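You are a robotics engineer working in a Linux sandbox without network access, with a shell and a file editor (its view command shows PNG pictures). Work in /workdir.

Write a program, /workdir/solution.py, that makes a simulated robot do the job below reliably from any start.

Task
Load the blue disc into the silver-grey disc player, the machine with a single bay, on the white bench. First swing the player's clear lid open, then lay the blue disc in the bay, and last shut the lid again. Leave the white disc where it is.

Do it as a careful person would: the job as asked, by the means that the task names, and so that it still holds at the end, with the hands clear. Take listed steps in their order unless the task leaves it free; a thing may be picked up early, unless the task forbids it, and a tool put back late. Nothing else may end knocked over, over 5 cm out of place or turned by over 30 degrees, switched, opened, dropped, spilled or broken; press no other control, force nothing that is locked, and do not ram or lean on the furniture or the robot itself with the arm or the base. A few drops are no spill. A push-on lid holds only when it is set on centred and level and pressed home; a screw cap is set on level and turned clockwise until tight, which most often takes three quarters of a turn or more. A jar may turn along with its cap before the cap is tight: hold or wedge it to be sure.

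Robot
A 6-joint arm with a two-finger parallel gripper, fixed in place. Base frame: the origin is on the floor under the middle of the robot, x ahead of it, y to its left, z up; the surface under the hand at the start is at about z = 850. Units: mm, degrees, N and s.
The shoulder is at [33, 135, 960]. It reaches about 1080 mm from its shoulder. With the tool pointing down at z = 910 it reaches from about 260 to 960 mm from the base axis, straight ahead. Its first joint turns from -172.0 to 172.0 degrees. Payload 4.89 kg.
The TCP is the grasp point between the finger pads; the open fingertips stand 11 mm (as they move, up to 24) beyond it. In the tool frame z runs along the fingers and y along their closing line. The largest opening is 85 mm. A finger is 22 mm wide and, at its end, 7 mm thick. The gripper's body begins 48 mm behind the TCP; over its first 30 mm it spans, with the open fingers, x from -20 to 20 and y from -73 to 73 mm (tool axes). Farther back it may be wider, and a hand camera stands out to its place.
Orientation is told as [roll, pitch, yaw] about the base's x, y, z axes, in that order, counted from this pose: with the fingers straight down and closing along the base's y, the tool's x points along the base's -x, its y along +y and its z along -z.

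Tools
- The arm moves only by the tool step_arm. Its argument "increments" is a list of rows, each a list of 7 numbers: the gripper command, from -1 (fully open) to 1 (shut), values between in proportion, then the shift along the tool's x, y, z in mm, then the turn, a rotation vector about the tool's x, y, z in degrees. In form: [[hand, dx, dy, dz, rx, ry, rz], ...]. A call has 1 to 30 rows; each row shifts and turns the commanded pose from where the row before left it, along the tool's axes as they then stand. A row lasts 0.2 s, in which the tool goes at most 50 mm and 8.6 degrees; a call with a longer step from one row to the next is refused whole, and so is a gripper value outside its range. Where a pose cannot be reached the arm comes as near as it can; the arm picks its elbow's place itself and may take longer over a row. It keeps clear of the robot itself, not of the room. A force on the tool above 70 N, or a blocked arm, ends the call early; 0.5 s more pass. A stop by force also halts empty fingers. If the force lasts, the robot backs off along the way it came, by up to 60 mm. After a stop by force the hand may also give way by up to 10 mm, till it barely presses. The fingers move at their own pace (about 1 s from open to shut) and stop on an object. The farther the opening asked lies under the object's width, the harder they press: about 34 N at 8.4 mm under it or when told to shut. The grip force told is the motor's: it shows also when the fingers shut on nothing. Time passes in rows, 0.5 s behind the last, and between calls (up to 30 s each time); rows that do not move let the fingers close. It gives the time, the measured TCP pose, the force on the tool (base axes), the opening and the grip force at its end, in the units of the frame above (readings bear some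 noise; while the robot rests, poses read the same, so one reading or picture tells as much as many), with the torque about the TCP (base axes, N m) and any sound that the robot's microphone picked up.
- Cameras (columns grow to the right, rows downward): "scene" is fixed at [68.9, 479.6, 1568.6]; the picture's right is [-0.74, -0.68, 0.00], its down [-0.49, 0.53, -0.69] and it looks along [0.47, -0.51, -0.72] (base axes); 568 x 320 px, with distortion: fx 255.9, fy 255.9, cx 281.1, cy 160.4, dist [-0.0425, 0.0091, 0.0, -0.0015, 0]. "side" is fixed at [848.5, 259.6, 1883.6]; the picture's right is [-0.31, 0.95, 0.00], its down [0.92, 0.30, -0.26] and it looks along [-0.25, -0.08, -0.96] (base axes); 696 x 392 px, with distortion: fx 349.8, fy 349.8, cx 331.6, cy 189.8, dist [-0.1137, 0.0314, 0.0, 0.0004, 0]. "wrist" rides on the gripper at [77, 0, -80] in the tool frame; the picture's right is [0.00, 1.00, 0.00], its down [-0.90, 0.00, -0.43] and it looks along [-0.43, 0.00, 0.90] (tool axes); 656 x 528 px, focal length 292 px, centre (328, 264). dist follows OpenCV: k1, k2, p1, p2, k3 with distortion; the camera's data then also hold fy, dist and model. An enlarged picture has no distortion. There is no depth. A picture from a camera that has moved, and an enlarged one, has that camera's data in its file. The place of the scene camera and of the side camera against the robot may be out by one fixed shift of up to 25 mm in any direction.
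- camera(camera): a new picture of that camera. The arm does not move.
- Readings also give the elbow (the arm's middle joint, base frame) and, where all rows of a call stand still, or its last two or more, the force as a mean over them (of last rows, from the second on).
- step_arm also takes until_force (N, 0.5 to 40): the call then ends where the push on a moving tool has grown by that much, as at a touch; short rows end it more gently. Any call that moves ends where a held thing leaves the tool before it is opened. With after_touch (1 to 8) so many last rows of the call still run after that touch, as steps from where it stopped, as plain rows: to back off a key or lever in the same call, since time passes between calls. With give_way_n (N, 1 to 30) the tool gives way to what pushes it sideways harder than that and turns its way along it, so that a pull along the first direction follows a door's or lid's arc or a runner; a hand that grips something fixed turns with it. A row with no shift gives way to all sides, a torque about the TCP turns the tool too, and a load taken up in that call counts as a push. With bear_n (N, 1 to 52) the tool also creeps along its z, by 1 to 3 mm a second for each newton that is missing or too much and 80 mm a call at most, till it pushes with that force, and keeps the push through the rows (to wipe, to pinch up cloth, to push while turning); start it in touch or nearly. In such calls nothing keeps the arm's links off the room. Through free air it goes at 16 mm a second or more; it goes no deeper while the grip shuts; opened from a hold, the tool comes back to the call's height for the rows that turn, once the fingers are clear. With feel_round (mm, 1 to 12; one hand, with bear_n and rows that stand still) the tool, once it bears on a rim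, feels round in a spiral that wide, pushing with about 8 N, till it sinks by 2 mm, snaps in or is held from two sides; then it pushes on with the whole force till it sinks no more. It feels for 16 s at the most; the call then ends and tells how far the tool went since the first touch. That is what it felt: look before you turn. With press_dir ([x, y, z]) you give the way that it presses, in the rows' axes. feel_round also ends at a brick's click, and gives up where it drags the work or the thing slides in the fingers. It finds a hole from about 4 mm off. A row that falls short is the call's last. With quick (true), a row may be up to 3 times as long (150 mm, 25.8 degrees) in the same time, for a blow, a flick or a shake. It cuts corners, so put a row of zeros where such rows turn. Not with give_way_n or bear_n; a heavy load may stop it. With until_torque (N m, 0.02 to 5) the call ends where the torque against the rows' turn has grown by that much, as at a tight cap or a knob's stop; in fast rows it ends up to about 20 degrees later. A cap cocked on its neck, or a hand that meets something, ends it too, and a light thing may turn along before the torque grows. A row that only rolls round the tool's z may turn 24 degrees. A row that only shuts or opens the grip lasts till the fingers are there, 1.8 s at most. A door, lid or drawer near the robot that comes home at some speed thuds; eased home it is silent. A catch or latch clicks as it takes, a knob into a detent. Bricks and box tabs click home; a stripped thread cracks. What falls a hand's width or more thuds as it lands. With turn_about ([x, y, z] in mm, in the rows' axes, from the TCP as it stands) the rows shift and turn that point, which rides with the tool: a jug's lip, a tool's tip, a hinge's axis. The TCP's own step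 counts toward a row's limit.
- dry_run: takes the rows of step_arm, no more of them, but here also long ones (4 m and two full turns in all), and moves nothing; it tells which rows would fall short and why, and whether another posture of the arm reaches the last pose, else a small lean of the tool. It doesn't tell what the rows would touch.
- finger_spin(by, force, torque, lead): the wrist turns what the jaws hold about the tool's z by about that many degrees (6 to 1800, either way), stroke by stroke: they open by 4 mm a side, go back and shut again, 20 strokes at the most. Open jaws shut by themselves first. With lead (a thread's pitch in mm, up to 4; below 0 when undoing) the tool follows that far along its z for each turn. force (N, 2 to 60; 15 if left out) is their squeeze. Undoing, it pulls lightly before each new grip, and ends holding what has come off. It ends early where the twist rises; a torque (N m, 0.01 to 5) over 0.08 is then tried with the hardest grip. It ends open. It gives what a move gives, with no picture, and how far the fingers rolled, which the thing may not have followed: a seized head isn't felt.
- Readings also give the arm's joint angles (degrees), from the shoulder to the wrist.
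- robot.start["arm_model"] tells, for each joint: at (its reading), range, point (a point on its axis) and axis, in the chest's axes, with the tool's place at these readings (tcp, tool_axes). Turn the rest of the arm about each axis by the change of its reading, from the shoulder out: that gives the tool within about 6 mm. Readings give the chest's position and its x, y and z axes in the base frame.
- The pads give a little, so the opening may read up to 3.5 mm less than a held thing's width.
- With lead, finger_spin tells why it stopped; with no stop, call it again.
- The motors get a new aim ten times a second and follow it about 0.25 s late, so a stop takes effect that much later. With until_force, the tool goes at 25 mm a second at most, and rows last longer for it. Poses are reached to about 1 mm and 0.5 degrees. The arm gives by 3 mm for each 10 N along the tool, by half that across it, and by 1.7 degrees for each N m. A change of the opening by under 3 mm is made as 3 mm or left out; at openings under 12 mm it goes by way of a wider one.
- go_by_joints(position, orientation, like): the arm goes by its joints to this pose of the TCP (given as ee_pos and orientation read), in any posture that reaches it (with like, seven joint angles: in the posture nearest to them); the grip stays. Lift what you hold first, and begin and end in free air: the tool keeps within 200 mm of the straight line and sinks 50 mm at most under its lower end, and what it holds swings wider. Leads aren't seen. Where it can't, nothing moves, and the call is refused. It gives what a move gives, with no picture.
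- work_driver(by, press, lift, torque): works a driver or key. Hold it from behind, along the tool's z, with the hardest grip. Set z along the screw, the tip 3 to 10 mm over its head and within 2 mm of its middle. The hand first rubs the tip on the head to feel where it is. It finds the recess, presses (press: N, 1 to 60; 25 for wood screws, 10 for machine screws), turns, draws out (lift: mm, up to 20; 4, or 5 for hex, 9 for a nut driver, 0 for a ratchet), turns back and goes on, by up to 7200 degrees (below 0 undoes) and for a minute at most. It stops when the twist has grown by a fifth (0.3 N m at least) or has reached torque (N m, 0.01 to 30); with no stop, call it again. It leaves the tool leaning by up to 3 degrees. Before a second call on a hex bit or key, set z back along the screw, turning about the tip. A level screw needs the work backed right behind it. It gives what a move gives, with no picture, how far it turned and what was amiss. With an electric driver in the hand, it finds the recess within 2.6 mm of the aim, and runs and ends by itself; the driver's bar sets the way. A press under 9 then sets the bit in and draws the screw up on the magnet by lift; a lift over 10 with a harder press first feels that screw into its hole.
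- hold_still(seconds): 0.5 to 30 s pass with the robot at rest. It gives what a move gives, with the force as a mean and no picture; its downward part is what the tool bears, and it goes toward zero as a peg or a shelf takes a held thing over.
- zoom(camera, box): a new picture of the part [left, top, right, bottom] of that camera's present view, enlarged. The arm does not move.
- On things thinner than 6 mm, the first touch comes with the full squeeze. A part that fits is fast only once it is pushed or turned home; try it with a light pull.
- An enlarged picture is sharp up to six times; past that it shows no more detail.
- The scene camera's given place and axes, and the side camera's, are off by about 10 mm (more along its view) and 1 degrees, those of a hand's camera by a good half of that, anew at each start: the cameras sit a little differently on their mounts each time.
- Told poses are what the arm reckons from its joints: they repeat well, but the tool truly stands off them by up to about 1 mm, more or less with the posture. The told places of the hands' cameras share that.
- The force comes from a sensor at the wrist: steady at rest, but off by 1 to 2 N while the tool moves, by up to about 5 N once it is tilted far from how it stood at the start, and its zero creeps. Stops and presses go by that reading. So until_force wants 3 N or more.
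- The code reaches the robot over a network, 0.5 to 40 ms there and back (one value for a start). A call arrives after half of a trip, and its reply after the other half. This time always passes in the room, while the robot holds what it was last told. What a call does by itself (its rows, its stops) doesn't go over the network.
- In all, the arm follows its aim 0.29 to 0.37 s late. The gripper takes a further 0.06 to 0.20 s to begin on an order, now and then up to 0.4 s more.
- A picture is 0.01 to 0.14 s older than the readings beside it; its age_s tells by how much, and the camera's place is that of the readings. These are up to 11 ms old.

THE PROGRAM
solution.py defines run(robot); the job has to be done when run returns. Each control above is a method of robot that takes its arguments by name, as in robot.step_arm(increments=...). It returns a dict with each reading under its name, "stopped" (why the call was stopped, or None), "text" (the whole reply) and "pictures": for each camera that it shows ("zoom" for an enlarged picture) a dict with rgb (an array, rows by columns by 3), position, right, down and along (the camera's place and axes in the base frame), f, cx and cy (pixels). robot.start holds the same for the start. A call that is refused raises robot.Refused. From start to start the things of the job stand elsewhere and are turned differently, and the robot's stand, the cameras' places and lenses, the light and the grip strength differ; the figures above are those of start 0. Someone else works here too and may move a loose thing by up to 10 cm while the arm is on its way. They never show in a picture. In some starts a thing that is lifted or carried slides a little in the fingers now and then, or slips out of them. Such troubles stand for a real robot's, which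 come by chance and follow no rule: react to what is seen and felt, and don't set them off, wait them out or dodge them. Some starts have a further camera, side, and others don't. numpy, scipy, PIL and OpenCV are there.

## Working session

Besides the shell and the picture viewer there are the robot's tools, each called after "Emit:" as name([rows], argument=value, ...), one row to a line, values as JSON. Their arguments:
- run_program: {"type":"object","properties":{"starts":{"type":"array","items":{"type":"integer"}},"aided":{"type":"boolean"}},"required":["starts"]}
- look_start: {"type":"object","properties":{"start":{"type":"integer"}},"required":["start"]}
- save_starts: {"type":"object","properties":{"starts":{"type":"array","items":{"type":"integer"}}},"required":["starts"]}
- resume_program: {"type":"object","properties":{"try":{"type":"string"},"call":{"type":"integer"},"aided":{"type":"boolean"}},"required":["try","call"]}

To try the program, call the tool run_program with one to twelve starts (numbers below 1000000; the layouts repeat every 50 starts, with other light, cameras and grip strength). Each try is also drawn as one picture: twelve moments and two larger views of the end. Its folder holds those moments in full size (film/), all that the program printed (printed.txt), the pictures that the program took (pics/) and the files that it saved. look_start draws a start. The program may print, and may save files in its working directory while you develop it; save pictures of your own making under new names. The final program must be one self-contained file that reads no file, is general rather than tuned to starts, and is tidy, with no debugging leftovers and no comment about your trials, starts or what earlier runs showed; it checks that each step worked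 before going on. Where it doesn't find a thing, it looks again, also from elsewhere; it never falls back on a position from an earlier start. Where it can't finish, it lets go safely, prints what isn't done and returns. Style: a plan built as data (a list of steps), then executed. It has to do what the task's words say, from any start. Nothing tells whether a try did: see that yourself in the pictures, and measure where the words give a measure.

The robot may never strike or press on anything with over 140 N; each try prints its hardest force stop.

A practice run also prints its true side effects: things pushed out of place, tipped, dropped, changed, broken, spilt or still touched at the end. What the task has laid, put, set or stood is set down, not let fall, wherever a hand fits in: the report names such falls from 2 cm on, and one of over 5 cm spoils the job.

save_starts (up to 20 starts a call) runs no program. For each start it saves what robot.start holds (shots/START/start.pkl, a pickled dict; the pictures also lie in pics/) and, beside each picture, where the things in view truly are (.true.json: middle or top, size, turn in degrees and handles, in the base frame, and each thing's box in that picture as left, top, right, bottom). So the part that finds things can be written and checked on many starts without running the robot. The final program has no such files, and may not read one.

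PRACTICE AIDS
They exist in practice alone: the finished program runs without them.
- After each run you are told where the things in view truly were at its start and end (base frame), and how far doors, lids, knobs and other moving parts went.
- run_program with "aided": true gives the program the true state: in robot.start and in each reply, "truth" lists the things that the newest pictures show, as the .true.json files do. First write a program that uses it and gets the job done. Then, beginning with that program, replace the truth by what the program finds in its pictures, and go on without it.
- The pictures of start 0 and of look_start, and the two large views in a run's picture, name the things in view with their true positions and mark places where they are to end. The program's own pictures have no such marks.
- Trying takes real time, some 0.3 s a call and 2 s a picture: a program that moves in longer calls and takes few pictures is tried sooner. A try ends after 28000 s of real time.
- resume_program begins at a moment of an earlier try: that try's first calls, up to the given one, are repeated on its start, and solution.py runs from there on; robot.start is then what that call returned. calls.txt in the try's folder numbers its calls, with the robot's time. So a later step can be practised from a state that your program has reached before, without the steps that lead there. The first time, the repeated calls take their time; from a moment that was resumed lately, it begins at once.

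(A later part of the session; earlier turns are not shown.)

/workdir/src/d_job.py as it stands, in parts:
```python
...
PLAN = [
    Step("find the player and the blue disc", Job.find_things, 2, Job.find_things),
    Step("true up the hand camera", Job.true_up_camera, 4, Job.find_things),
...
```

```bash
cd /workdir && sed -i 's/Job.find_things, 2, Job.find_things/Job.find_things, 4, Job.find_things/' src/d_job.py && ./mk.sh final && md5sum solution.py && cat src/b_vision.py
```

```text
cf3e5e3ccf1e878151668623e751d77c  solution.py
# ---------------------------------------------------------------- seeing

class View:
    """A hand-camera picture. `mount` is the camera's error on its mount: shift, then turn."""

    def __init__(self, picture, tcp, opening, mount):
        seen_axes = np.column_stack([picture["right"], picture["down"], picture["along"]])
        self.told_axes = Rotation.from_matrix(seen_axes).as_matrix()
        self.told_place = tcp[0] + tcp[1] @ CAMERA_AT
        self.focal = picture["f"]
        self.middle = np.array([picture["cx"], picture["cy"]]) - 0.5
        rgb = cv2.GaussianBlur(picture["rgb"].astype(np.float32), (0, 0), 0.7)
        self.red, self.grey = rgb[..., 0], rgb.mean(axis=2)
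        self.blueness = (rgb[..., 2] - rgb[..., 0]) / (rgb[..., 2] + rgb[..., 0] + 20)
        self.clear = np.zeros(self.grey.shape, np.uint8)
        self.clear[2:285, 2:-2] = 1
        if opening > WIDE - 5:
            self.clear[285:300, 2:-2] = self.clear[300:435, 255:401] = 1
        self.remount(mount)

    def remount(self, mount):
        self.place = self.told_place + self.told_axes @ mount[:3]
        self.axes = self.told_axes @ Rotation.from_rotvec(np.radians(mount[3:])).as_matrix()

    def project(self, points):
        local = (np.asarray(points) - self.place) @ self.axes
        return self.middle + self.focal * local[..., :2] / np.maximum(local[..., 2:], 1)

    def on_level(self, pixels, z):
        flat = (np.asarray(pixels, float) - self.middle) / self.focal
        rays = np.concatenate([flat, np.ones_like(flat[..., :1])], axis=-1) @ self.axes.T
        return self.place + rays * (z - self.place[2]) / np.minimum(rays[..., 2:], -1e-3)

    def read(self, channel, pixels):
        return map_coordinates(channel, [pixels[..., 1], pixels[..., 0]], order=1)

    def shows(self, pixels):
        """Which pixels lie in the picture and aren't covered by the fingers."""
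        return map_coordinates(self.clear, [pixels[..., 1], pixels[..., 0]], order=0) > 0


Outline = namedtuple("Outline", "points tangents brighter")
Edges = namedtuple("Edges", "pixels normals found")
Fit = namedtuple("Fit", "values quality edges")


def find_edges(view, channel, outline, reach):
    """For each outline point, the strongest edge within `reach` pixels that is brighter on the
    expected side, or on either side where none is given."""
    start = view.project(outline.points)
    along = unit(view.project(outline.points + outline.tangents) - start + 1e-9)
    normals = along[:, ::-1] * [-1, 1]
    to_bright = view.project(outline.points + outline.brighter) - start
    side = np.sign(np.sum(normals * to_bright, axis=1, keepdims=True))
    offsets = np.arange(-reach - 1, reach + 1.01, 0.5)
    pixels = start[:, None] + offsets[:, None] * normals[:, None]
    profiles = view.read(channel, pixels)
    rise = profiles[:, 2:] - profiles[:, :-2]
    rise = np.where(side == 0, np.abs(rise), side * rise)
    best = rise[:, 1:-1].argmax(axis=1) + 1
    before, peak, after = (rise[np.arange(len(best)), best + k] for k in (-1, 0, 1))
    fraction = 0.25 * (before - after) / np.minimum(before - 2 * peak + after, -1e-6)
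    found = view.shows(pixels).all(axis=1) & (peak > 3) & (peak >= np.maximum(before, after))
    return Edges(start + (offsets[best + 1] + fraction)[:, None] * normals, normals, found)


def misfit(view, outline, edges):
    return np.sum((view.project(outline.points) - edges.pixels) * edges.normals, axis=1)


def fit_outline(view, channel, outline_of, values, reaches):
    """Fit `outline_of(values)` to the picture. Quality is the share of it that lies on edges."""
    for reach in reaches:
        edges = find_edges(view, channel, outline_of(values), reach)
        if edges.found.sum() < 16:
            return Fit(values, 0.0, edges)
        values = least_squares(lambda x: misfit(view, outline_of(x), edges)[edges.found], values,
                               loss="cauchy", f_scale=max(reach / 5, 0.4), max_nfev=25).x
    close = edges.found & (np.abs(misfit(view, outline_of(values), edges)) < 0.8)
    return Fit(values, close.mean(), edges._replace(found=close))


def spokes(normals, count):
    """Evenly spread directions in the planes with these normals."""
    first = unit(np.cross(normals, [1.0, 0.0, -0.1]))[..., None, :]
    second = np.cross(np.asarray(normals)[..., None, :], first)
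    angles = 2 * np.pi * np.arange(count)[:, None] / count
    return np.cos(angles) * first + np.sin(angles) * second


def ring_outline(disc, outer, inner):
    """The two edges of a dark ring on the disc."""
    wide, narrow = spokes(disc.normal, 72), spokes(disc.normal, 36)
    return Outline(disc.centre + np.r_[outer * wide, inner * narrow],
                   np.cross(disc.normal, np.r_[wide, narrow]), np.r_[wide, -narrow])


def face_outline(disc, scale=1.0):
    """The edges of the blue label, or the rim and hole of the silver side, whichever is up."""
    if not disc.flipped:
        return ring_outline(disc, LABEL_RADIUS * scale, HUB_RADIUS * scale)
    return ring_outline(disc, DISC_RADIUS * scale, HOLE_RADIUS * scale)._replace(brighter=0)


def blue_patches(view):
    """The convex hulls of the blue areas, which bridge what glare and print cut out of them."""
    mask = ((view.blueness > 0.17) & (view.clear > 0)).astype(np.uint8)
    mask = cv2.morphologyEx(mask, cv2.MORPH_CLOSE, np.ones((3, 3), np.uint8))
    contours, _ = cv2.findContours(mask, cv2.RETR_EXTERNAL, cv2.CHAIN_APPROX_NONE)
    hulls = [cv2.convexHull(c)[:, 0] for c in contours if cv2.contourArea(c) > 150]
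    return [hull for hull in hulls if len(hull) > 8]


def fit_flat_disc(view, guess):
    """Fit a disc that lies on the bench; the values are x, y and its apparent scale."""
    return fit_outline(view, view.red, lambda x: face_outline(flat_disc(x, guess.normal), x[2]),
                       np.r_[guess.centre[:2], 1.0], (7, 4, 2))


def circle_poses(view, contour):
    """The two poses in which the label would show as the ellipse round this contour."""
    (x, y), (width, height), angle = cv2.fitEllipse(contour)
    spin = turn(UP, angle)
    to_ellipse = spin.T @ np.array([[view.focal, 0, view.middle[0] - x],
                                    [0, view.focal, view.middle[1] - y], [0, 0, 1]])
    shape = np.diag([4 / max(width, 1) ** 2, 4 / max(height, 1) ** 2, -1])
    (low, mid, high), vectors = np.linalg.eigh(to_ellipse.T @ shape @ to_ellipse)
    axis = vectors[:, 0] * np.sign(vectors[2, 0]) * np.sqrt((mid - low) / (high - low))
    side = vectors[:, 2] * np.sqrt((high - mid) / (high - low))
    scale = LABEL_RADIUS / np.sqrt(-low * high)
    return [Disc(view.place + view.axes @ (high * axis + low * s * side) * scale,
                 -view.axes @ (axis + s * side)) for s in (1, -1)]


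def fit_free_disc(view, guess):
    """Fit a disc in any pose; returns the quality of the fit and the disc."""
    leans = spokes(guess.normal, 4)[:2] / DISC_RADIUS

    def pose(x):
        return Disc(guess.centre + x[:3], unit(guess.normal + x[3:] @ leans))
    fit = fit_outline(view, view.red, lambda x: face_outline(pose(x)), np.zeros(5), (7, 4, 2))
    return fit.quality, pose(fit.values)


def best_disc(view, guesses, slack=0.02):
    """The best of these guesses once fitted, or None; a flat one is preferred."""
    candidates = []
    for guess in guesses:
        if guess.on_bench:
            guess = flat_disc(guess.centre, np.sign(guess.normal[2]) * UP)
            fit = fit_flat_disc(view, guess)
            if abs(fit.values[2] - 1) < slack:
                candidates.append((fit.quality * 1.15, flat_disc(fit.values, guess.normal)))
        elif BENCH_Z - 60 < guess.centre[2] < DECK_Z + 120:
            candidates.append(fit_free_disc(view, guess))
    candidates = [(quality, disc) for quality, disc in candidates
                  if quality > 0.55 and BENCH_Z - 8 < disc.centre[2] < DECK_Z + 90]
    return max(candidates, key=lambda c: c[0])[1] if candidates else None


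def find_disc(view, slack=0.02):
    """The blue disc in this view, or None. `slack` allows for a camera that isn't trued up."""
    guesses = []
    for contour in blue_patches(view):
        guesses += circle_poses(view, contour)
        for z in (BENCH_Z, DECK_Z + 10):
            footprint = view.on_level(contour, z)[:, :2].astype(np.float32)
            middle, radius = cv2.minEnclosingCircle(footprint)
            if 0.7 < radius / LABEL_RADIUS < 1.2:
                guesses.append(Disc(at_height(middle, z), UP))
    return best_disc(view, guesses, slack)


def is_plain(view, disc):
    """Whether the face is free of print, as the silver side is and the white disc isn't."""
    rings = np.arange(14, 54, 1.5)[:, None, None] * spokes(disc.normal, 120)
    pixels = view.project(disc.centre + rings)
    contrast = view.read(view.grey / (cv2.GaussianBlur(view.grey, (0, 0), 4) + 1), pixels)
    shown = view.shows(pixels)
    return shown.mean() > 0.8 and np.percentile(contrast[shown], 2) > 0.87


def find_flipped_disc(view, player):
    """The disc with its silver side up, on the bench or leaning on the player's front; or None."""
    row = [flat_disc(player.world([0, v, 0]), -UP) for v in np.arange(-450, BODY[2] - 55, 5)]
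    row += [leaning(player, 0, tilt) for tilt in np.r_[10:30:4, 30:40:2, 40:86:4]]
    poses = [Disc(centre + u * player.right, normal)
             for centre, normal in row for u in np.arange(-180, 400, 5)]
    centres, normals = np.moveaxis(np.array(poses), 1, 0)
    inner, outer = (view.project(centres[:, None] + (DISC_RADIUS + d) * spokes(normals, 32))
                    for d in (-5, 5))
    contrast = np.abs(np.log((view.read(view.red, inner) + 8) / (view.read(view.red, outer) + 8)))
    scores = (np.minimum(contrast, 0.1) * (view.shows(inner) & view.shows(outer))).sum(axis=1)
    guesses = [poses[i] for i in np.argsort(-scores)[:60]]
    disc = best_disc(view, [guess for guess in guesses if is_plain(view, guess)][:6])
    return disc if disc and disc.flipped and is_plain(view, disc) else None


def fit_mount(sightings):
    """The camera's mount error from (view, flat-disc fit) pairs, and the misfit left in pixels."""
    def residuals(x):
        outline = ring_outline(flat_disc(x[6:8]), *x[8:])
        parts = [x[:3] / 6, x[3:6] / 0.6, x[8:] - [LABEL_RADIUS, HUB_RADIUS]]
        for view, fit in sightings:
            view.remount(x[:6])
            parts.append(misfit(view, outline, fit.edges)[fit.edges.found] / 3)
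        return np.concatenate(parts)
    guess = np.r_[np.zeros(6), sightings[-1][1].values[:2], LABEL_RADIUS, HUB_RADIUS]
    solution = least_squares(residuals, guess)
    return solution.x[:6], 3 * np.sqrt(np.mean(solution.fun[8:] ** 2))


def inside(box, u, v, margin=0.0):
    left, right, front, back = box
    return (u > left - margin) & (u < right + margin) & (v > front - margin) & (v < back + margin)


def player_guesses(view, count=8, cell=4.0):
    """Likely player frames: a dark bay, buttons and display on a light deck, at any yaw."""
    centre = view.on_level(view.middle - [0, 80], DECK_Z)
    x, y = np.meshgrid(*(c + np.arange(-600, 600, cell) for c in centre[:2]))
    pixels = view.project(np.dstack([x, y, np.full_like(x, DECK_Z + 4)]))
    shown = view.shows(pixels)
    plan = np.log(view.read(view.grey, pixels) + 8)
    plan = np.where(shown, plan - np.median(plan[shown]), 0).astype(np.float32)
    dx, dy = np.meshgrid(*[np.arange(-256, 257, cell)] * 2)
    scored = []
    for yaw in range(-180, 180, 6):
        u, v, _ = np.moveaxis(np.dstack([dx, dy, 0 * dx]) @ turn(UP, yaw), 2, 0)
        small = [*BUTTONS, DISPLAY]
        bay = inside(BAY, u, v, -18)
        spots = np.any([inside(box, u, v, -2) for box in small], axis=0)
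        deck = inside(BODY, u, v, -6) & ~inside(BAY, u, v, 24)
        deck &= ~np.any([inside(box, u, v, 5) for box in small], axis=0)
        weights = [(part / part.sum()).astype(np.float32) for part in (bay, spots, deck)]
        bay_mean, spot_mean, deck_mean = (cv2.filter2D(plan, -1, w) for w in weights)
        spread = np.sqrt(np.maximum(cv2.filter2D(plan ** 2, -1, weights[2]) - deck_mean ** 2, 0))
        score = (deck_mean - np.maximum(bay_mean, spot_mean)) / (spread + 0.15)
        best = np.unravel_index(score.argmax(), score.shape)
        scored.append((score[best], Frame([x[best], y[best], DECK_Z], yaw)))
    return [frame for _, frame in sorted(scored, key=lambda s: -s[0])[:count]]


def player_outline(camera):
    """Edges that show with the lid open or shut, for a camera at this place in the player frame."""
    sides = []
    boxes = [(button, BUTTON_HEIGHT) for button in BUTTONS] + [(DISPLAY, 0.5)]
    for (left, right, front, back), height in boxes:
        corners = np.array([[left, front, 0], [right, front, 0], [right, back, 0], [left, back, 0]])
        for start, end in zip(corners, np.roll(corners, -1, axis=0)):
            outward = np.cross(unit(end - start), UP)
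            lift = UP * (0 if (camera - start) @ outward > 0 else height)
            sides.append((start + lift, end + lift, outward, 4.0))
    sides.append((*np.array([[-70, BAY[3], 0], [70, BAY[3], 0], [0, 1, 0]]), 12.0))
    rows = []
    for start, end, outward, spacing in sides:
        length, along = np.linalg.norm(end - start), unit(end - start)
        rows += [(start + along * s, along, outward)
                 for s in np.linspace(3, length - 3, int(length / spacing))]
    return Outline(*np.moveaxis(np.array(rows), 1, 0))


def fit_player(view, guess):
    """Refine a player frame; returns the quality of the fit and the frame."""
    model = player_outline(guess.local(view.place))

    def pose(x):
        return Frame(guess.origin + [x[0], x[1], 0], guess.yaw + x[2])

    def outline(x):
        frame = pose(x)
        return Outline(frame.world(model.points), model.tangents @ frame.axes.T,
                       model.brighter @ frame.axes.T)
    fit = fit_outline(view, view.grey, outline, np.zeros(3), (7, 5, 3, 2))
    return fit.quality, pose(fit.values)


def find_player(view, last=None):
    """The player's frame in this view, or None. It is tried where it was `last` seen first."""
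    fits = [fit_player(view, last)] if last else []
    if not fits or fits[0][0] < 0.88:
        fits += [fit_player(view, guess) for guess in player_guesses(view)]
    quality, frame = max(fits, key=lambda fit: fit[0])
    return frame if quality > 0.35 else None


def on_lid(angle, u, radius, above=1.0):
    """Points of the lid in the player frame, by their distance from the hinge."""
    u, radius = np.broadcast_arrays(np.asarray(u, float), np.asarray(radius, float))
    sin, cos = np.sin(np.radians(angle)), np.cos(np.radians(angle))
    return np.stack([u, HINGE[0] - radius * cos + above * sin,
                     HINGE[1] + radius * sin + above * cos], axis=-1)


def find_lid_angle(view, player):
    """The angle at which the lid's dark frame and tab stand out best, or None."""
    side, bar, tab = np.arange(30, 150, 12.0), np.arange(34, 75, 10.0), np.arange(-15, 16, 5.0)
    samples = [(s * LID_HALF_WIDTH, r, s * (LID_HALF_WIDTH + 6), r) for s in (1, -1) for r in side]
    samples += [(s * u, LID_LENGTH, s * u, LID_LENGTH + 7) for s in (1, -1) for u in bar]
    samples += [(u, r, np.copysign(32, u) + u / 3, r) for u in tab for r in (165, 171)]
    samples += [(u, 171, u, 180) for u in tab]
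    dark_u, dark_r, light_u, light_r = np.array(samples).T
    angles, scores = np.arange(-4, 104, 0.5), []
    for angle in angles:
        dark = view.project(player.world(on_lid(angle, dark_u, dark_r, 2)))
        light = view.project(player.world(on_lid(angle, light_u, light_r, 2)))
        shown = view.shows(dark) & view.shows(light)
        contrast = np.log((view.read(view.grey, light) + 8) / (view.read(view.grey, dark) + 8))
        scores.append(np.clip(contrast[shown], -0.6, 0.6).sum() / max(shown.sum(), 25))
    best = np.argmax(scores)
    if scores[best] < 0.25:
        return None
    angle = angles[(np.abs(angles - angles[best]) < 4) & (scores > 0.9 * scores[best])].mean()
    return angle if angle > 2.5 else 0.0


def find_bench_edge(view, start):
    """A frame on the bench's front edge, searched for ahead of the frame `start`; or None."""
    u, v = np.meshgrid(np.arange(-300, 301, 10.0), np.arange(-420, 60, 0.5), indexing="ij")
    pixels = view.project(start.world(np.dstack([u, v, 0 * u])))
    light = np.log(view.read(view.grey, pixels) + 8)
    shown = view.shows(pixels)
    span = 12
    drop = np.where(shown[:, span:] & shown[:, :-span], light[:, span:] - light[:, :-span], 0)
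    drop = cv2.blur(drop, (span - 1, 1))
    steps = drop.argmax(axis=1)
    us, vs = u[:, 0], v[0, steps + span // 2]
    strong = drop.max(axis=1) > 0.35
    us, vs = us[strong], vs[strong]
    lines = [np.polyfit(us[[i, j]], vs[[i, j]], 1)
             for i in range(0, len(us), 2) for j in range(i + 8, len(us), 3)]
    agree = max((np.abs(np.polyval(line, us) - vs) < 2.5 for line in lines), key=sum, default=[])
    if sum(agree) < 25:
        return None
    slope, offset = np.polyfit(us[agree], vs[agree], 1)
    return Frame(start.world([0, offset, 0]), start.yaw + np.degrees(np.arctan(slope)))
```

Emit:
run_program(starts=[128,150,151,152,154,155,156,161,172,175,177,184])

```text
start 128: the program ran to its end; ended at 151 s after 100 calls; force stops 0; side effects: none; picture: runs/041_start128/film.png
truly, at the start (base frame, mm): player lid middle [835.0, 269.0, 936.0], turned to -0.0 degrees (shut 0.0, open 100.0); master disc middle [641.0, 107.0, 851.0], turned 164.0 degrees; player bay top [838.0, 272.0, 910.0], turned -45.0 degrees
truly, at the end (base frame, mm): player lid middle [835.0, 269.0, 936.0], turned to -0.0 degrees (shut 0.0, open 100.0); master disc middle [837.0, 273.0, 919.0], turned -170.0 degrees; player bay top [838.0, 272.0, 910.0], turned -45.0 degrees; player skip button middle [752.0, 186.0, 913.0], slid to -0.0 (shut 0.0, open 3.0); player stop button middle [787.0, 151.0, 913.0], slid to -0.0 (shut 0.0, open 3.0); player play button middle [716.0, 221.0, 913.0], slid to -0.0 (shut 0.0, open 3.0); disc player middle [852.0, 216.0, 891.0], turned -45.0 degrees; player power switch middle [942.0, 175.0, 916.0], slid to 0.0 (shut 0.0, open 14.0); player mains cord middle [981.0, 321.0, 876.0]; copier start button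 middle [555.0, 371.0, 928.0], slid to -0.0 (shut 0.0, open 3.0); disc copy lid middle [633.0, 474.0, 951.0], turned to -0.0 degrees (shut 0.0, open 100.0); player mains plug middle [1068.0, 326.0, 905.0], turned -45.0 degrees
truly, parts that move: player lid turns from 0 (shut) to 100 (open) degrees: -0 at the start, -0 to 97.6 on the way, -0 at the end; player play button slides from 0 (shut) to 3 (open) mm: -0 at the start, -0 to -0 on the way, -0 at the end; player skip button slides from 0 (shut) to 3 (open) mm: -0 at the start, -0 to -0 on the way, -0 at the end; player stop button slides from 0 (shut) to 3 (open) mm: -0 at the start, -0 to -0 on the way, -0 at the end; copier start button slides from 0 (shut) to 3 (open) mm: -0 at the start, -0 to -0 on the way, -0 at the end; disc copy lid turns from 0 (shut) to 100 (open) degrees: -0 at the start, -0 to -0 on the way, -0 at the end; store bench second drawer slides from 0 (shut) to 360 (open) mm: 0 at the start, 0 to 0 on the way, 0 at the end; player power switch slides from 0 (shut) to 14 (open) mm: 0 at the start, 0 to 0 on the way, 0 at the end
Could not find the player and the blue disc: the arm fell short of its aim
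The blue disc is in the player and the lid is shut.

start 150: the program ran to its end; ended at 152 s after 98 calls; force stops 0; side effects: none; picture: runs/041_start150/film.png
truly, at the start (base frame, mm): player lid middle [870.0, 234.0, 936.0], turned to -0.0 degrees (shut 0.0, open 100.0); master disc middle [635.0, 89.0, 851.0], turned -23.0 degrees; player bay top [873.0, 237.0, 910.0], turned -45.0 degrees
truly, at the end (base frame, mm): player lid middle [870.0, 234.0, 936.0], turned to -0.0 degrees (shut 0.0, open 100.0); master disc middle [872.0, 238.0, 919.0], turned 1.0 degrees; player bay top [873.0, 237.0, 910.0], turned -45.0 degrees; player skip button middle [787.0, 151.0, 913.0], slid to -0.0 (shut 0.0, open 3.0); player stop button middle [822.0, 116.0, 913.0], slid to -0.0 (shut 0.0, open 3.0); player play button middle [752.0, 186.0, 913.0], slid to -0.0 (shut 0.0, open 3.0); disc player middle [887.0, 181.0, 891.0], turned -45.0 degrees; player power switch middle [978.0, 140.0, 916.0], slid to -0.0 (shut 0.0, open 14.0); player mains cord middle [1016.0, 286.0, 876.0]; copier start button middle [590.0, 336.0, 928.0], slid to -0.0 (shut 0.0, open 3.0); disc copy lid middle [669.0, 438.0, 951.0], turned to -0.0 degrees (shut 0.0, open 100.0); player mains plug middle [1103.0, 291.0, 905.0], turned -45.0 degrees
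truly, parts that move: player lid turns from 0 (shut) to 100 (open) degrees: -0 at the start, -0 to 95.8 on the way, -0 at the end; player play button slides from 0 (shut) to 3 (open) mm: -0 at the start, -0 to -0 on the way, -0 at the end; player skip button slides from 0 (shut) to 3 (open) mm: -0 at the start, -0 to -0 on the way, -0 at the end; player stop button slides from 0 (shut) to 3 (open) mm: -0 at the start, -0 to -0 on the way, -0 at the end; copier start button slides from 0 (shut) to 3 (open) mm: -0 at the start, -0 to -0 on the way, -0 at the end; disc copy lid turns from 0 (shut) to 100 (open) degrees: -0 at the start, -0 to -0 on the way, -0 at the end; store bench second drawer slides from 0 (shut) to 360 (open) mm: 0 at the start, 0 to 0 on the way, 0 at the end; player power switch slides from 0 (shut) to 14 (open) mm: 0 at the start, 0 to 0 on the way, -0 at the end
The blue disc is in the player and the lid is shut.

start 151: the program ran to its end; ended at 161 s after 107 calls; force stops 0; side effects: none; picture: runs/041_start151/film.png
truly, at the start (base frame, mm): player lid middle [799.0, 234.0, 936.0], turned to -0.0 degrees (shut 0.0, open 100.0); master disc middle [501.0, 50.0, 851.0], turned 143.0 degrees; player bay top [802.0, 237.0, 910.0], turned -45.0 degrees; copier power switch middle [357.0, 494.0, 931.0], slid to 0.0 (shut 0.0, open 14.0); disc master lid middle [466.0, 570.0, 951.0], turned to -0.0 degrees (shut 0.0, open 100.0); desk fan vanes middle [186.0, 776.0, 1115.0], turned to 0.0 degrees (shut 0.0, open 180.0); copier start button middle [520.0, 336.0, 928.0], slid to -0.0 (shut 0.0, open 3.0)
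truly, at the end (base frame, mm): player lid middle [800.0, 234.0, 936.0], turned to -0.0 degrees (shut 0.0, open 100.0); master disc middle [803.0, 237.0, 919.0], turned 167.0 degrees; player bay top [803.0, 237.0, 910.0], turned -45.0 degrees; player skip button middle [716.0, 151.0, 913.0], slid to -0.0 (shut 0.0, open 3.0); player stop button middle [752.0, 116.0, 913.0], slid to -0.0 (shut 0.0, open 3.0); player play button middle [681.0, 186.0, 913.0], slid to -0.0 (shut 0.0, open 3.0); disc player middle [817.0, 181.0, 891.0], turned -45.0 degrees; player power switch middle [907.0, 140.0, 916.0], slid to 0.0 (shut 0.0, open 14.0); player mains cord middle [946.0, 286.0, 876.0]; copier start button middle [520.0, 336.0, 928.0], slid to -0.0 (shut 0.0, open 3.0); disc copy lid middle [598.0, 438.0, 951.0], turned to -0.0 degrees (shut 0.0, open 100.0); player mains plug middle [1033.0, 291.0, 905.0], turned -45.0 degrees
truly, parts that move: player lid turns from 0 (shut) to 100 (open) degrees: -0 at the start, -0 to 97.3 on the way, -0 at the end; copier power switch slides from 0 (shut) to 14 (open) mm: 0 at the start, 0 to 0 on the way, 0 at the end; disc master lid turns from 0 (shut) to 100 (open) degrees: -0 at the start, -0 to -0 on the way, -0 at the end; desk fan vanes turns from 0 (shut) to 180 (open) degrees: 0 at the start, 0 to 0 on the way, 0 at the end; copier start button slides from 0 (shut) to 3 (open) mm: -0 at the start, -0 to -0 on the way, -0 at the end; player play button slides from 0 (shut) to 3 (open) mm: -0 at the start, -0 to -0 on the way, -0 at the end; player skip button slides from 0 (shut) to 3 (open) mm: -0 at the start, -0 to -0 on the way, -0 at the end; player stop button slides from 0 (shut) to 3 (open) mm: -0 at the start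, -0 to -0 on the way, -0 at the end
The blue disc is in the player and the lid is shut.

start 152: the program ran to its end; ended at 153 s after 99 calls; force stops 0; side effects: none; picture: runs/041_start152/film.png
truly, at the start (base frame, mm): player lid middle [799.0, 234.0, 936.0], turned to -0.0 degrees (shut 0.0, open 100.0); master disc middle [682.0, 12.0, 851.0], turned -141.0 degrees; player bay top [802.0, 237.0, 910.0], turned -45.0 degrees
truly, at the end (base frame, mm): player lid middle [799.0, 234.0, 936.0], turned to -0.0 degrees (shut 0.0, open 100.0); master disc middle [802.0, 238.0, 919.0], turned -114.0 degrees; player bay top [802.0, 237.0, 910.0], turned -45.0 degrees; player skip button middle [716.0, 151.0, 913.0], slid to -0.0 (shut 0.0, open 3.0); player stop button middle [752.0, 116.0, 913.0], slid to -0.0 (shut 0.0, open 3.0); player play button middle [681.0, 186.0, 913.0], slid to -0.0 (shut 0.0, open 3.0); disc player middle [817.0, 181.0, 891.0], turned -45.0 degrees; player power switch middle [907.0, 140.0, 916.0], slid to -0.0 (shut 0.0, open 14.0); player mains cord middle [946.0, 286.0, 876.0]; copier start button middle [520.0, 336.0, 928.0], slid to -0.0 (shut 0.0, open 3.0); disc copy lid middle [598.0, 438.0, 951.0], turned to -0.0 degrees (shut 0.0, open 100.0); player mains plug middle [1033.0, 291.0, 905.0], turned -45.0 degrees
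truly, parts that move: player lid turns from 0 (shut) to 100 (open) degrees: -0 at the start, -0 to 95 on the way, -0 at the end; player stop button slides from 0 (shut) to 3 (open) mm: -0 at the start, -0 to -0 on the way, -0 at the end; player skip button slides from 0 (shut) to 3 (open) mm: -0 at the start, -0 to -0 on the way, -0 at the end; player play button slides from 0 (shut) to 3 (open) mm: -0 at the start, -0 to -0 on the way, -0 at the end; player power switch slides from 0 (shut) to 14 (open) mm: 0 at the start, 0 to 0 on the way, -0 at the end; copier start button slides from 0 (shut) to 3 (open) mm: -0 at the start, -0 to -0 on the way, -0 at the end; store bench second drawer slides from 0 (shut) to 360 (open) mm: 0 at the start, 0 to 0 on the way, 0 at the end; disc copy lid turns from 0 (shut) to 100 (open) degrees: -0 at the start, -0 to -0 on the way, -0 at the end
The blue disc is in the player and the lid is shut.

start 154: the program ran to its end; ended at 147 s after 98 calls; force stops 0; side effects: none; picture: runs/041_start154/film.png
truly, at the start (base frame, mm): player lid middle [800.0, 305.0, 936.0], turned to -0.0 degrees (shut 0.0, open 100.0); master disc middle [558.0, 88.0, 851.0], turned 67.0 degrees; player bay top [803.0, 308.0, 910.0], turned -45.0 degrees
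truly, at the end (base frame, mm): player lid middle [800.0, 305.0, 936.0], turned to -0.0 degrees (shut 0.0, open 100.0); master disc middle [803.0, 307.0, 919.0], turned 92.0 degrees; player bay top [803.0, 308.0, 910.0], turned -45.0 degrees; player skip button middle [716.0, 221.0, 913.0], slid to -0.0 (shut 0.0, open 3.0); player stop button middle [752.0, 186.0, 913.0], slid to -0.0 (shut 0.0, open 3.0); player play button middle [681.0, 257.0, 913.0], slid to -0.0 (shut 0.0, open 3.0); disc player middle [817.0, 251.0, 891.0], turned -45.0 degrees; player power switch middle [907.0, 210.0, 916.0], slid to 0.0 (shut 0.0, open 14.0); player mains cord middle [946.0, 356.0, 876.0]; copier start button middle [520.0, 407.0, 928.0], slid to -0.0 (shut 0.0, open 3.0); disc copy lid middle [598.0, 509.0, 951.0], turned to -0.0 degrees (shut 0.0, open 100.0); player mains plug middle [1033.0, 361.0, 905.0], turned -45.0 degrees
truly, parts that move: player lid turns from 0 (shut) to 100 (open) degrees: -0 at the start, -0 to 97.6 on the way, -0 at the end; player skip button slides from 0 (shut) to 3 (open) mm: -0 at the start, -0 to -0 on the way, -0 at the end; player play button slides from 0 (shut) to 3 (open) mm: -0 at the start, -0 to -0 on the way, -0 at the end; player stop button slides from 0 (shut) to 3 (open) mm: -0 at the start, -0 to -0 on the way, -0 at the end; copier start button slides from 0 (shut) to 3 (open) mm: -0 at the start, -0 to -0 on the way, -0 at the end; store bench second drawer slides from 0 (shut) to 360 (open) mm: 0 at the start, 0 to 0 on the way, 0 at the end; player power switch slides from 0 (shut) to 14 (open) mm: 0 at the start, 0 to 0 on the way, 0 at the end; disc copy lid turns from 0 (shut) to 100 (open) degrees: -0 at the start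, -0 to -0 on the way, -0 at the end
The blue disc is in the player and the lid is shut.

start 155: the program ran to its end; ended at 145 s after 98 calls; force stops 0; side effects: none; picture: runs/041_start155/film.png
truly, at the start (base frame, mm): player lid middle [764.0, 198.0, 936.0], turned to -0.0 degrees (shut 0.0, open 100.0); master disc middle [677.0, -148.0, 851.0], turned 157.0 degrees; player bay top [767.0, 202.0, 910.0], turned -45.0 degrees; copier start button middle [484.0, 301.0, 928.0], slid to -0.0 (shut 0.0, open 3.0); blank disc middle [329.0, 187.0, 851.0], turned -45.0 degrees; copier power switch middle [322.0, 459.0, 931.0], slid to 0.0 (shut 0.0, open 14.0); disc copy lid middle [563.0, 403.0, 951.0], turned to -0.0 degrees (shut 0.0, open 100.0); player play button middle [646.0, 151.0, 913.0], slid to -0.0 (shut 0.0, open 3.0)
truly, at the end (base frame, mm): player lid middle [764.0, 198.0, 936.0], turned to -0.0 degrees (shut 0.0, open 100.0); master disc middle [768.0, 201.0, 919.0], turned -178.0 degrees; player bay top [767.0, 202.0, 910.0], turned -45.0 degrees; player skip button middle [681.0, 115.0, 913.0], slid to -0.0 (shut 0.0, open 3.0); player stop button middle [716.0, 80.0, 913.0], slid to -0.0 (shut 0.0, open 3.0); player play button middle [646.0, 151.0, 913.0], slid to -0.0 (shut 0.0, open 3.0); disc player middle [781.0, 145.0, 891.0], turned -45.0 degrees; player power switch middle [872.0, 104.0, 916.0], slid to 0.0 (shut 0.0, open 14.0); player mains cord middle [910.0, 250.0, 876.0]; copier start button middle [484.0, 301.0, 928.0], slid to -0.0 (shut 0.0, open 3.0); disc copy lid middle [563.0, 403.0, 951.0], turned to -0.0 degrees (shut 0.0, open 100.0); player mains plug middle [997.0, 255.0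, 905.0], turned -45.0 degrees
truly, parts that move: player lid turns from 0 (shut) to 100 (open) degrees: -0 at the start, -0 to 97.1 on the way, -0 at the end; copier start button slides from 0 (shut) to 3 (open) mm: -0 at the start, -0 to -0 on the way, -0 at the end; copier power switch slides from 0 (shut) to 14 (open) mm: 0 at the start, 0 to 0 on the way, 0 at the end; disc copy lid turns from 0 (shut) to 100 (open) degrees: -0 at the start, -0 to -0 on the way, -0 at the end; player play button slides from 0 (shut) to 3 (open) mm: -0 at the start, -0 to -0 on the way, -0 at the end; player stop button slides from 0 (shut) to 3 (open) mm: -0 at the start, -0 to -0 on the way, -0 at the end; player skip button slides from 0 (shut) to 3 (open) mm: -0 at the start, -0 to -0 on the way, -0 at the end; player power switch slides from 0 (shut) to 14 (open) mm: 0 at the start, 0 to 0 on the way, 0 at the end
The blue disc is in the player and the lid is shut.

start 156: the program ran to its end; ended at 165 s after 114 calls; force stops 0; side effects: none; picture: runs/041_start156/film.png
truly, at the start (base frame, mm): player lid middle [799.0, 234.0, 936.0], turned to -0.0 degrees (shut 0.0, open 100.0); master disc middle [705.0, -164.0, 851.0], turned 131.0 degrees; player bay top [802.0, 237.0, 910.0], turned -45.0 degrees
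truly, at the end (base frame, mm): player lid middle [800.0, 234.0, 936.0], turned to -0.0 degrees (shut 0.0, open 100.0); master disc middle [802.0, 237.0, 919.0], turned 157.0 degrees; player bay top [803.0, 237.0, 910.0], turned -45.0 degrees; player skip button middle [716.0, 151.0, 913.0], slid to -0.0 (shut 0.0, open 3.0); player stop button middle [752.0, 116.0, 913.0], slid to -0.0 (shut 0.0, open 3.0); player play button middle [681.0, 186.0, 913.0], slid to -0.0 (shut 0.0, open 3.0); disc player middle [817.0, 181.0, 891.0], turned -45.0 degrees; player power switch middle [907.0, 140.0, 916.0], slid to 0.0 (shut 0.0, open 14.0); player mains cord middle [946.0, 286.0, 876.0]; copier start button middle [520.0, 336.0, 928.0], slid to -0.0 (shut 0.0, open 3.0); disc copy lid middle [598.0, 438.0, 951.0], turned to -0.0 degrees (shut 0.0, open 100.0); player mains plug middle [1033.0, 291.0, 905.0], turned -45.0 degrees
truly, parts that move: player lid turns from 0 (shut) to 100 (open) degrees: -0 at the start, -0 to 95.7 on the way, -0 at the end; player stop button slides from 0 (shut) to 3 (open) mm: -0 at the start, -0 to -0 on the way, -0 at the end; player skip button slides from 0 (shut) to 3 (open) mm: -0 at the start, -0 to -0 on the way, -0 at the end; player play button slides from 0 (shut) to 3 (open) mm: -0 at the start, -0 to -0 on the way, -0 at the end; player power switch slides from 0 (shut) to 14 (open) mm: 0 at the start, 0 to 0 on the way, 0 at the end; store bench second drawer slides from 0 (shut) to 360 (open) mm: 0 at the start, 0 to 0 on the way, 0 at the end; store bench third drawer slides from 0 (shut) to 360 (open) mm: 0 at the start, 0 to 0 on the way, 0 at the end; copier start button slides from 0 (shut) to 3 (open) mm: -0 at the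 start, -0 to -0 on the way, -0 at the end
The blue disc is in the player and the lid is shut.

start 161: the program ran to its end; ended at 152 s after 98 calls; force stops 0; side effects: none; picture: runs/041_start161/film.png
truly, at the start (base frame, mm): player lid middle [799.0, 234.0, 936.0], turned to -0.0 degrees (shut 0.0, open 100.0); master disc middle [588.0, -5.0, 851.0], turned 135.0 degrees; player bay top [802.0, 237.0, 910.0], turned -45.0 degrees
truly, at the end (base frame, mm): player lid middle [799.0, 234.0, 936.0], turned to -0.0 degrees (shut 0.0, open 100.0); master disc middle [803.0, 237.0, 919.0], turned 159.0 degrees; player bay top [803.0, 237.0, 910.0], turned -45.0 degrees; player skip button middle [716.0, 151.0, 913.0], slid to -0.0 (shut 0.0, open 3.0); player stop button middle [752.0, 116.0, 913.0], slid to -0.0 (shut 0.0, open 3.0); player play button middle [681.0, 186.0, 913.0], slid to -0.0 (shut 0.0, open 3.0); disc player middle [817.0, 181.0, 891.0], turned -45.0 degrees; player power switch middle [907.0, 140.0, 916.0], slid to 0.0 (shut 0.0, open 14.0); player mains cord middle [946.0, 286.0, 876.0]; copier start button middle [520.0, 336.0, 928.0], slid to -0.0 (shut 0.0, open 3.0); disc copy lid middle [598.0, 438.0, 951.0], turned to -0.0 degrees (shut 0.0, open 100.0); player mains plug middle [1033.0, 291.0, 905.0], turned -45.0 degrees
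truly, parts that move: player lid turns from 0 (shut) to 100 (open) degrees: -0 at the start, -0 to 95.5 on the way, -0 at the end; player skip button slides from 0 (shut) to 3 (open) mm: -0 at the start, -0 to -0 on the way, -0 at the end; player stop button slides from 0 (shut) to 3 (open) mm: -0 at the start, -0 to -0 on the way, -0 at the end; player play button slides from 0 (shut) to 3 (open) mm: -0 at the start, -0 to -0 on the way, -0 at the end; copier start button slides from 0 (shut) to 3 (open) mm: -0 at the start, -0 to -0 on the way, -0 at the end; player power switch slides from 0 (shut) to 14 (open) mm: 0 at the start, 0 to 0 on the way, 0 at the end; store bench second drawer slides from 0 (shut) to 360 (open) mm: 0 at the start, 0 to 0 on the way, 0 at the end; disc copy lid turns from 0 (shut) to 100 (open) degrees: -0 at the start, -0 to -0 on the way, -0 at the end
The blue disc is in the player and the lid is shut.

start 172: the program ran to its end; ended at 216 s after 148 calls; force stops 0; side effects: none; picture: runs/041_start172/film.png
truly, at the start (base frame, mm): player lid middle [764.0, 269.0, 936.0], turned to -0.0 degrees (shut 0.0, open 100.0); master disc middle [503.0, 118.0, 851.0], turned -168.0 degrees; player bay top [767.0, 273.0, 910.0], turned -45.0 degrees
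truly, at the end (base frame, mm): player lid middle [764.0, 270.0, 936.0], turned to -0.0 degrees (shut 0.0, open 100.0); master disc middle [767.0, 273.0, 919.0], turned -153.0 degrees; player bay top [767.0, 273.0, 910.0], turned -45.0 degrees; player skip button middle [681.0, 186.0, 913.0], slid to -0.0 (shut 0.0, open 3.0); player stop button middle [716.0, 151.0, 913.0], slid to -0.0 (shut 0.0, open 3.0); player play button middle [646.0, 222.0, 913.0], slid to -0.0 (shut 0.0, open 3.0); disc player middle [781.0, 216.0, 891.0], turned -45.0 degrees; player power switch middle [872.0, 175.0, 916.0], slid to 0.0 (shut 0.0, open 14.0); player mains cord middle [910.0, 321.0, 876.0]; copier start button middle [484.0, 371.0, 928.0], slid to -0.0 (shut 0.0, open 3.0); disc copy lid middle [562.0, 474.0, 951.0], turned to -0.0 degrees (shut 0.0, open 100.0); player mains plug middle [997.0, 326.0, 905.0], turned -45.0 degrees
truly, parts that move: player lid turns from 0 (shut) to 100 (open) degrees: -0 at the start, -0 to 95.4 on the way, -0 at the end; player play button slides from 0 (shut) to 3 (open) mm: -0 at the start, -0 to -0 on the way, -0 at the end; player skip button slides from 0 (shut) to 3 (open) mm: -0 at the start, -0 to -0 on the way, -0 at the end; player stop button slides from 0 (shut) to 3 (open) mm: -0 at the start, -0 to -0 on the way, -0 at the end; copier start button slides from 0 (shut) to 3 (open) mm: -0 at the start, -0 to -0 on the way, -0 at the end; disc copy lid turns from 0 (shut) to 100 (open) degrees: -0 at the start, -0 to -0 on the way, -0 at the end; store bench second drawer slides from 0 (shut) to 360 (open) mm: 0 at the start, 0 to 0 on the way, 0 at the end; player power switch slides from 0 (shut) to 14 (open) mm: 0 at the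 start, 0 to 0 on the way, 0 at the end
Could not lay the disc in the bay: stopped in row 7: the held thing left the tool; the commanded pose is now the measured one
The blue disc is in the player and the lid is shut.

start 175: the program ran to its end; ended at 168 s after 107 calls; force stops 0; side effects: none; picture: runs/041_start175/film.png
truly, at the start (base frame, mm): player lid middle [835.0, 269.0, 936.0], turned to -0.0 degrees (shut 0.0, open 100.0); master disc middle [523.0, 173.0, 851.0], turned -164.0 degrees; player bay top [838.0, 272.0, 910.0], turned -45.0 degrees; copier power switch middle [392.0, 530.0, 931.0], slid to 0.0 (shut 0.0, open 14.0)
truly, at the end (base frame, mm): player lid middle [835.0, 269.0, 936.0], turned to -0.0 degrees (shut 0.0, open 100.0); master disc middle [838.0, 272.0, 919.0], turned -140.0 degrees; player bay top [838.0, 272.0, 910.0], turned -45.0 degrees; player skip button middle [752.0, 186.0, 913.0], slid to -0.0 (shut 0.0, open 3.0); player stop button middle [787.0, 151.0, 913.0], slid to -0.0 (shut 0.0, open 3.0); player play button middle [716.0, 221.0, 913.0], slid to -0.0 (shut 0.0, open 3.0); disc player middle [852.0, 216.0, 891.0], turned -45.0 degrees; player power switch middle [943.0, 175.0, 916.0], slid to 0.0 (shut 0.0, open 14.0); player mains cord middle [981.0, 321.0, 876.0]; copier start button middle [555.0, 371.0, 928.0], slid to -0.0 (shut 0.0, open 3.0); disc copy lid middle [633.0, 474.0, 951.0], turned to -0.0 degrees (shut 0.0, open 100.0); player mains plug middle [1068.0, 326.0, 905.0], turned -45.0 degrees
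truly, parts that move: player lid turns from 0 (shut) to 100 (open) degrees: -0 at the start, -0 to 95.2 on the way, -0 at the end; copier power switch slides from 0 (shut) to 14 (open) mm: 0 at the start, 0 to 0 on the way, 0 at the end; copier start button slides from 0 (shut) to 3 (open) mm: -0 at the start, -0 to -0 on the way, -0 at the end; player play button slides from 0 (shut) to 3 (open) mm: -0 at the start, -0 to -0 on the way, -0 at the end; player skip button slides from 0 (shut) to 3 (open) mm: -0 at the start, -0 to -0 on the way, -0 at the end; player stop button slides from 0 (shut) to 3 (open) mm: -0 at the start, -0 to -0 on the way, -0 at the end; disc copy lid turns from 0 (shut) to 100 (open) degrees: -0 at the start, -0 to -0 on the way, -0 at the end; store bench second drawer slides from 0 (shut) to 360 (open) mm: 0 at the start, 0 to 0 on the way, 0 at the end
The blue disc is in the player and the lid is shut.

start 177: the program ran to its end; ended at 148 s after 98 calls; force stops 0; side effects: none; picture: runs/041_start177/film.png
truly, at the start (base frame, mm): player lid middle [870.0, 234.0, 936.0], turned to -0.0 degrees (shut 0.0, open 100.0); master disc middle [717.0, 23.0, 851.0], turned 81.0 degrees; player bay top [873.0, 237.0, 910.0], turned -45.0 degrees
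truly, at the end (base frame, mm): player lid middle [870.0, 234.0, 936.0], turned to -0.0 degrees (shut 0.0, open 100.0); master disc middle [874.0, 237.0, 919.0], turned 105.0 degrees; player bay top [873.0, 237.0, 910.0], turned -45.0 degrees; player skip button middle [787.0, 151.0, 913.0], slid to -0.0 (shut 0.0, open 3.0); player stop button middle [822.0, 116.0, 913.0], slid to -0.0 (shut 0.0, open 3.0); player play button middle [752.0, 186.0, 913.0], slid to -0.0 (shut 0.0, open 3.0); disc player middle [887.0, 181.0, 891.0], turned -45.0 degrees; player power switch middle [978.0, 140.0, 916.0], slid to 0.0 (shut 0.0, open 14.0); player mains cord middle [1016.0, 286.0, 876.0]; copier start button middle [590.0, 336.0, 928.0], slid to -0.0 (shut 0.0, open 3.0); disc copy lid middle [669.0, 438.0, 951.0], turned to -0.0 degrees (shut 0.0, open 100.0); player mains plug middle [1103.0, 291.0, 905.0], turned -45.0 degrees
truly, parts that move: player lid turns from 0 (shut) to 100 (open) degrees: -0 at the start, -0 to 95.6 on the way, -0 at the end; player stop button slides from 0 (shut) to 3 (open) mm: -0 at the start, -0 to -0 on the way, -0 at the end; player skip button slides from 0 (shut) to 3 (open) mm: -0 at the start, -0 to -0 on the way, -0 at the end; player play button slides from 0 (shut) to 3 (open) mm: -0 at the start, -0 to -0 on the way, -0 at the end; copier start button slides from 0 (shut) to 3 (open) mm: -0 at the start, -0 to -0 on the way, -0 at the end; store bench second drawer slides from 0 (shut) to 360 (open) mm: 0 at the start, 0 to 0 on the way, 0 at the end; player power switch slides from 0 (shut) to 14 (open) mm: 0 at the start, 0 to 0 on the way, 0 at the end; disc copy lid turns from 0 (shut) to 100 (open) degrees: -0 at the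 start, -0 to -0 on the way, -0 at the end
The blue disc is in the player and the lid is shut.

start 184: the program ran to its end; ended at 162 s after 107 calls; force stops 0; side effects: none; picture: runs/041_start184/film.png
truly, at the start (base frame, mm): player lid middle [870.0, 234.0, 936.0], turned to -0.0 degrees (shut 0.0, open 100.0); master disc middle [810.0, -99.0, 851.0], turned -22.0 degrees; player bay top [873.0, 237.0, 910.0], turned -45.0 degrees
truly, at the end (base frame, mm): player lid middle [870.0, 234.0, 936.0], turned to -0.0 degrees (shut 0.0, open 100.0); master disc middle [873.0, 236.0, 919.0], turned 2.0 degrees; player bay top [873.0, 237.0, 910.0], turned -45.0 degrees; player skip button middle [787.0, 151.0, 913.0], slid to -0.0 (shut 0.0, open 3.0); player stop button middle [822.0, 116.0, 913.0], slid to -0.0 (shut 0.0, open 3.0); player play button middle [752.0, 186.0, 913.0], slid to -0.0 (shut 0.0, open 3.0); disc player middle [887.0, 181.0, 891.0], turned -45.0 degrees; player power switch middle [978.0, 140.0, 916.0], slid to 0.0 (shut 0.0, open 14.0); player mains cord middle [1016.0, 286.0, 876.0]; copier start button middle [590.0, 336.0, 928.0], slid to -0.0 (shut 0.0, open 3.0); disc copy lid middle [669.0, 438.0, 951.0], turned to -0.0 degrees (shut 0.0, open 100.0); player mains plug middle [1103.0, 291.0, 905.0], turned -45.0 degrees
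truly, parts that move: player lid turns from 0 (shut) to 100 (open) degrees: -0 at the start, -0 to 96 on the way, -0 at the end; player stop button slides from 0 (shut) to 3 (open) mm: -0 at the start, -0 to -0 on the way, -0 at the end; player skip button slides from 0 (shut) to 3 (open) mm: -0 at the start, -0 to -0 on the way, -0 at the end; player play button slides from 0 (shut) to 3 (open) mm: -0 at the start, -0 to -0 on the way, -0 at the end; player power switch slides from 0 (shut) to 14 (open) mm: 0 at the start, 0 to 0 on the way, 0 at the end; store bench second drawer slides from 0 (shut) to 360 (open) mm: 0 at the start, 0 to 0 on the way, 0 at the end; store bench third drawer slides from 0 (shut) to 360 (open) mm: 0 at the start, 0 to 0 on the way, 0 at the end; copier start button slides from 0 (shut) to 3 (open) mm: -0 at the start, -0 to -0 on the way, -0 at the end
The blue disc is in the player and the lid is shut.
```

View /workdir/runs/041_start172/film.png

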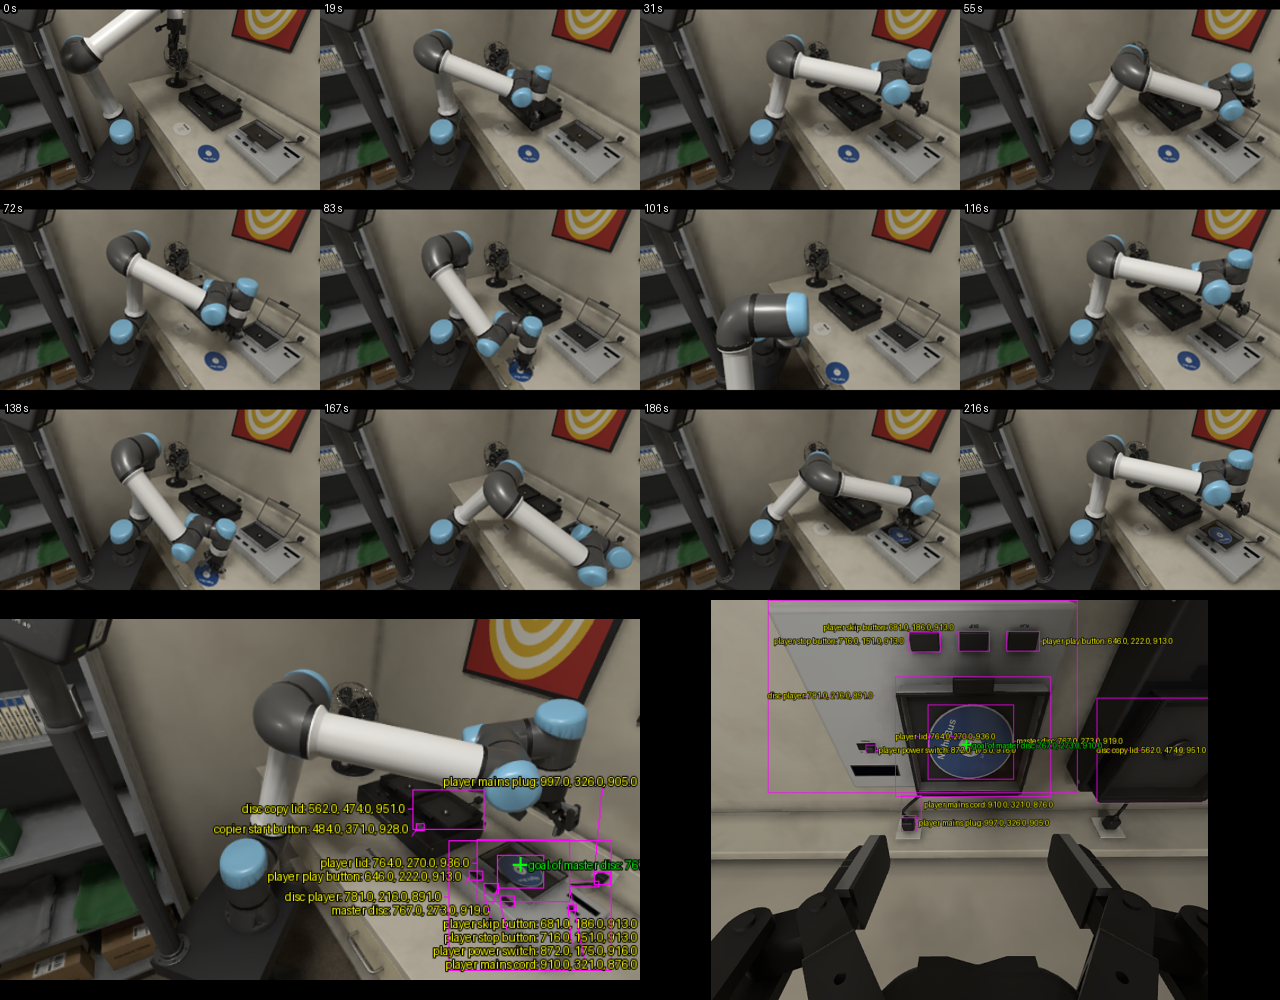

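```bash
cd /workdir && sed -n 70,100p runs/041_start172/calls.txt; ls runs/041_start172/pics | head -60
```

```text
70 94.0 s step_arm
71 94.8 s step_arm
72 94.8 s camera
73 98.8 s step_arm
74 99.6 s step_arm
75 99.6 s camera
76 101.3 s step_arm
77 104.2 s step_arm
78 106.0 s step_arm
79 109.2 s step_arm
80 111.1 s step_arm
81 113.5 s step_arm
82 115.5 s step_arm
83 116.3 s step_arm
84 116.4 s camera
85 117.9 s step_arm
86 118.7 s step_arm
87 118.7 s camera
88 120.1 s step_arm
89 122.3 s step_arm
90 123.1 s step_arm
91 123.1 s camera
92 129.8 s step_arm
93 131.2 s step_arm
94 132.0 s step_arm
95 133.3 s step_arm
96 134.1 s step_arm
97 134.1 s camera
98 135.6 s step_arm
99 137.8 s step_arm
100 138.6 s step_arm
000_scene.json
000_scene.png
000_side.json
000_side.png
000_wrist.json
000_wrist.png
003_wrist.json
003_wrist.png
007_wrist.json
007_wrist.png
010_wrist.json
010_wrist.png
014_wrist.json
014_wrist.png
018_wrist.json
018_wrist.png
021_wrist.json
021_wrist.png
025_wrist.json
025_wrist.png
028_wrist.json
028_wrist.png
032_wrist.json
032_wrist.png
035_wrist.json
035_wrist.png
039_wrist.json
039_wrist.png
051_wrist.json
051_wrist.png
054_wrist.json
054_wrist.png
059_wrist.json
059_wrist.png
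065_wrist.json
065_wrist.png
070_wrist.json
070_wrist.png
076_wrist.json
076_wrist.png
081_wrist.json
081_wrist.png
087_wrist.json
087_wrist.png
090_wrist.json
090_wrist.png
102_wrist.json
102_wrist.png
105_wrist.json
105_wrist.png
110_wrist.json
110_wrist.png
117_wrist.json
117_wrist.png
122_wrist.json
122_wrist.png
127_wrist.json
127_wrist.png
131_wrist.json
131_wrist.png
```

```bash
cd /workdir && md5sum solution.py && cp solution.py /tmp/final_candidate.py && wc -l solution.py && grep -n -i -E "truth|open\(|pickle|debug|start [0-9]" solution.py
```

```text
cf3e5e3ccf1e878151668623e751d77c  solution.py
987 solution.py
```

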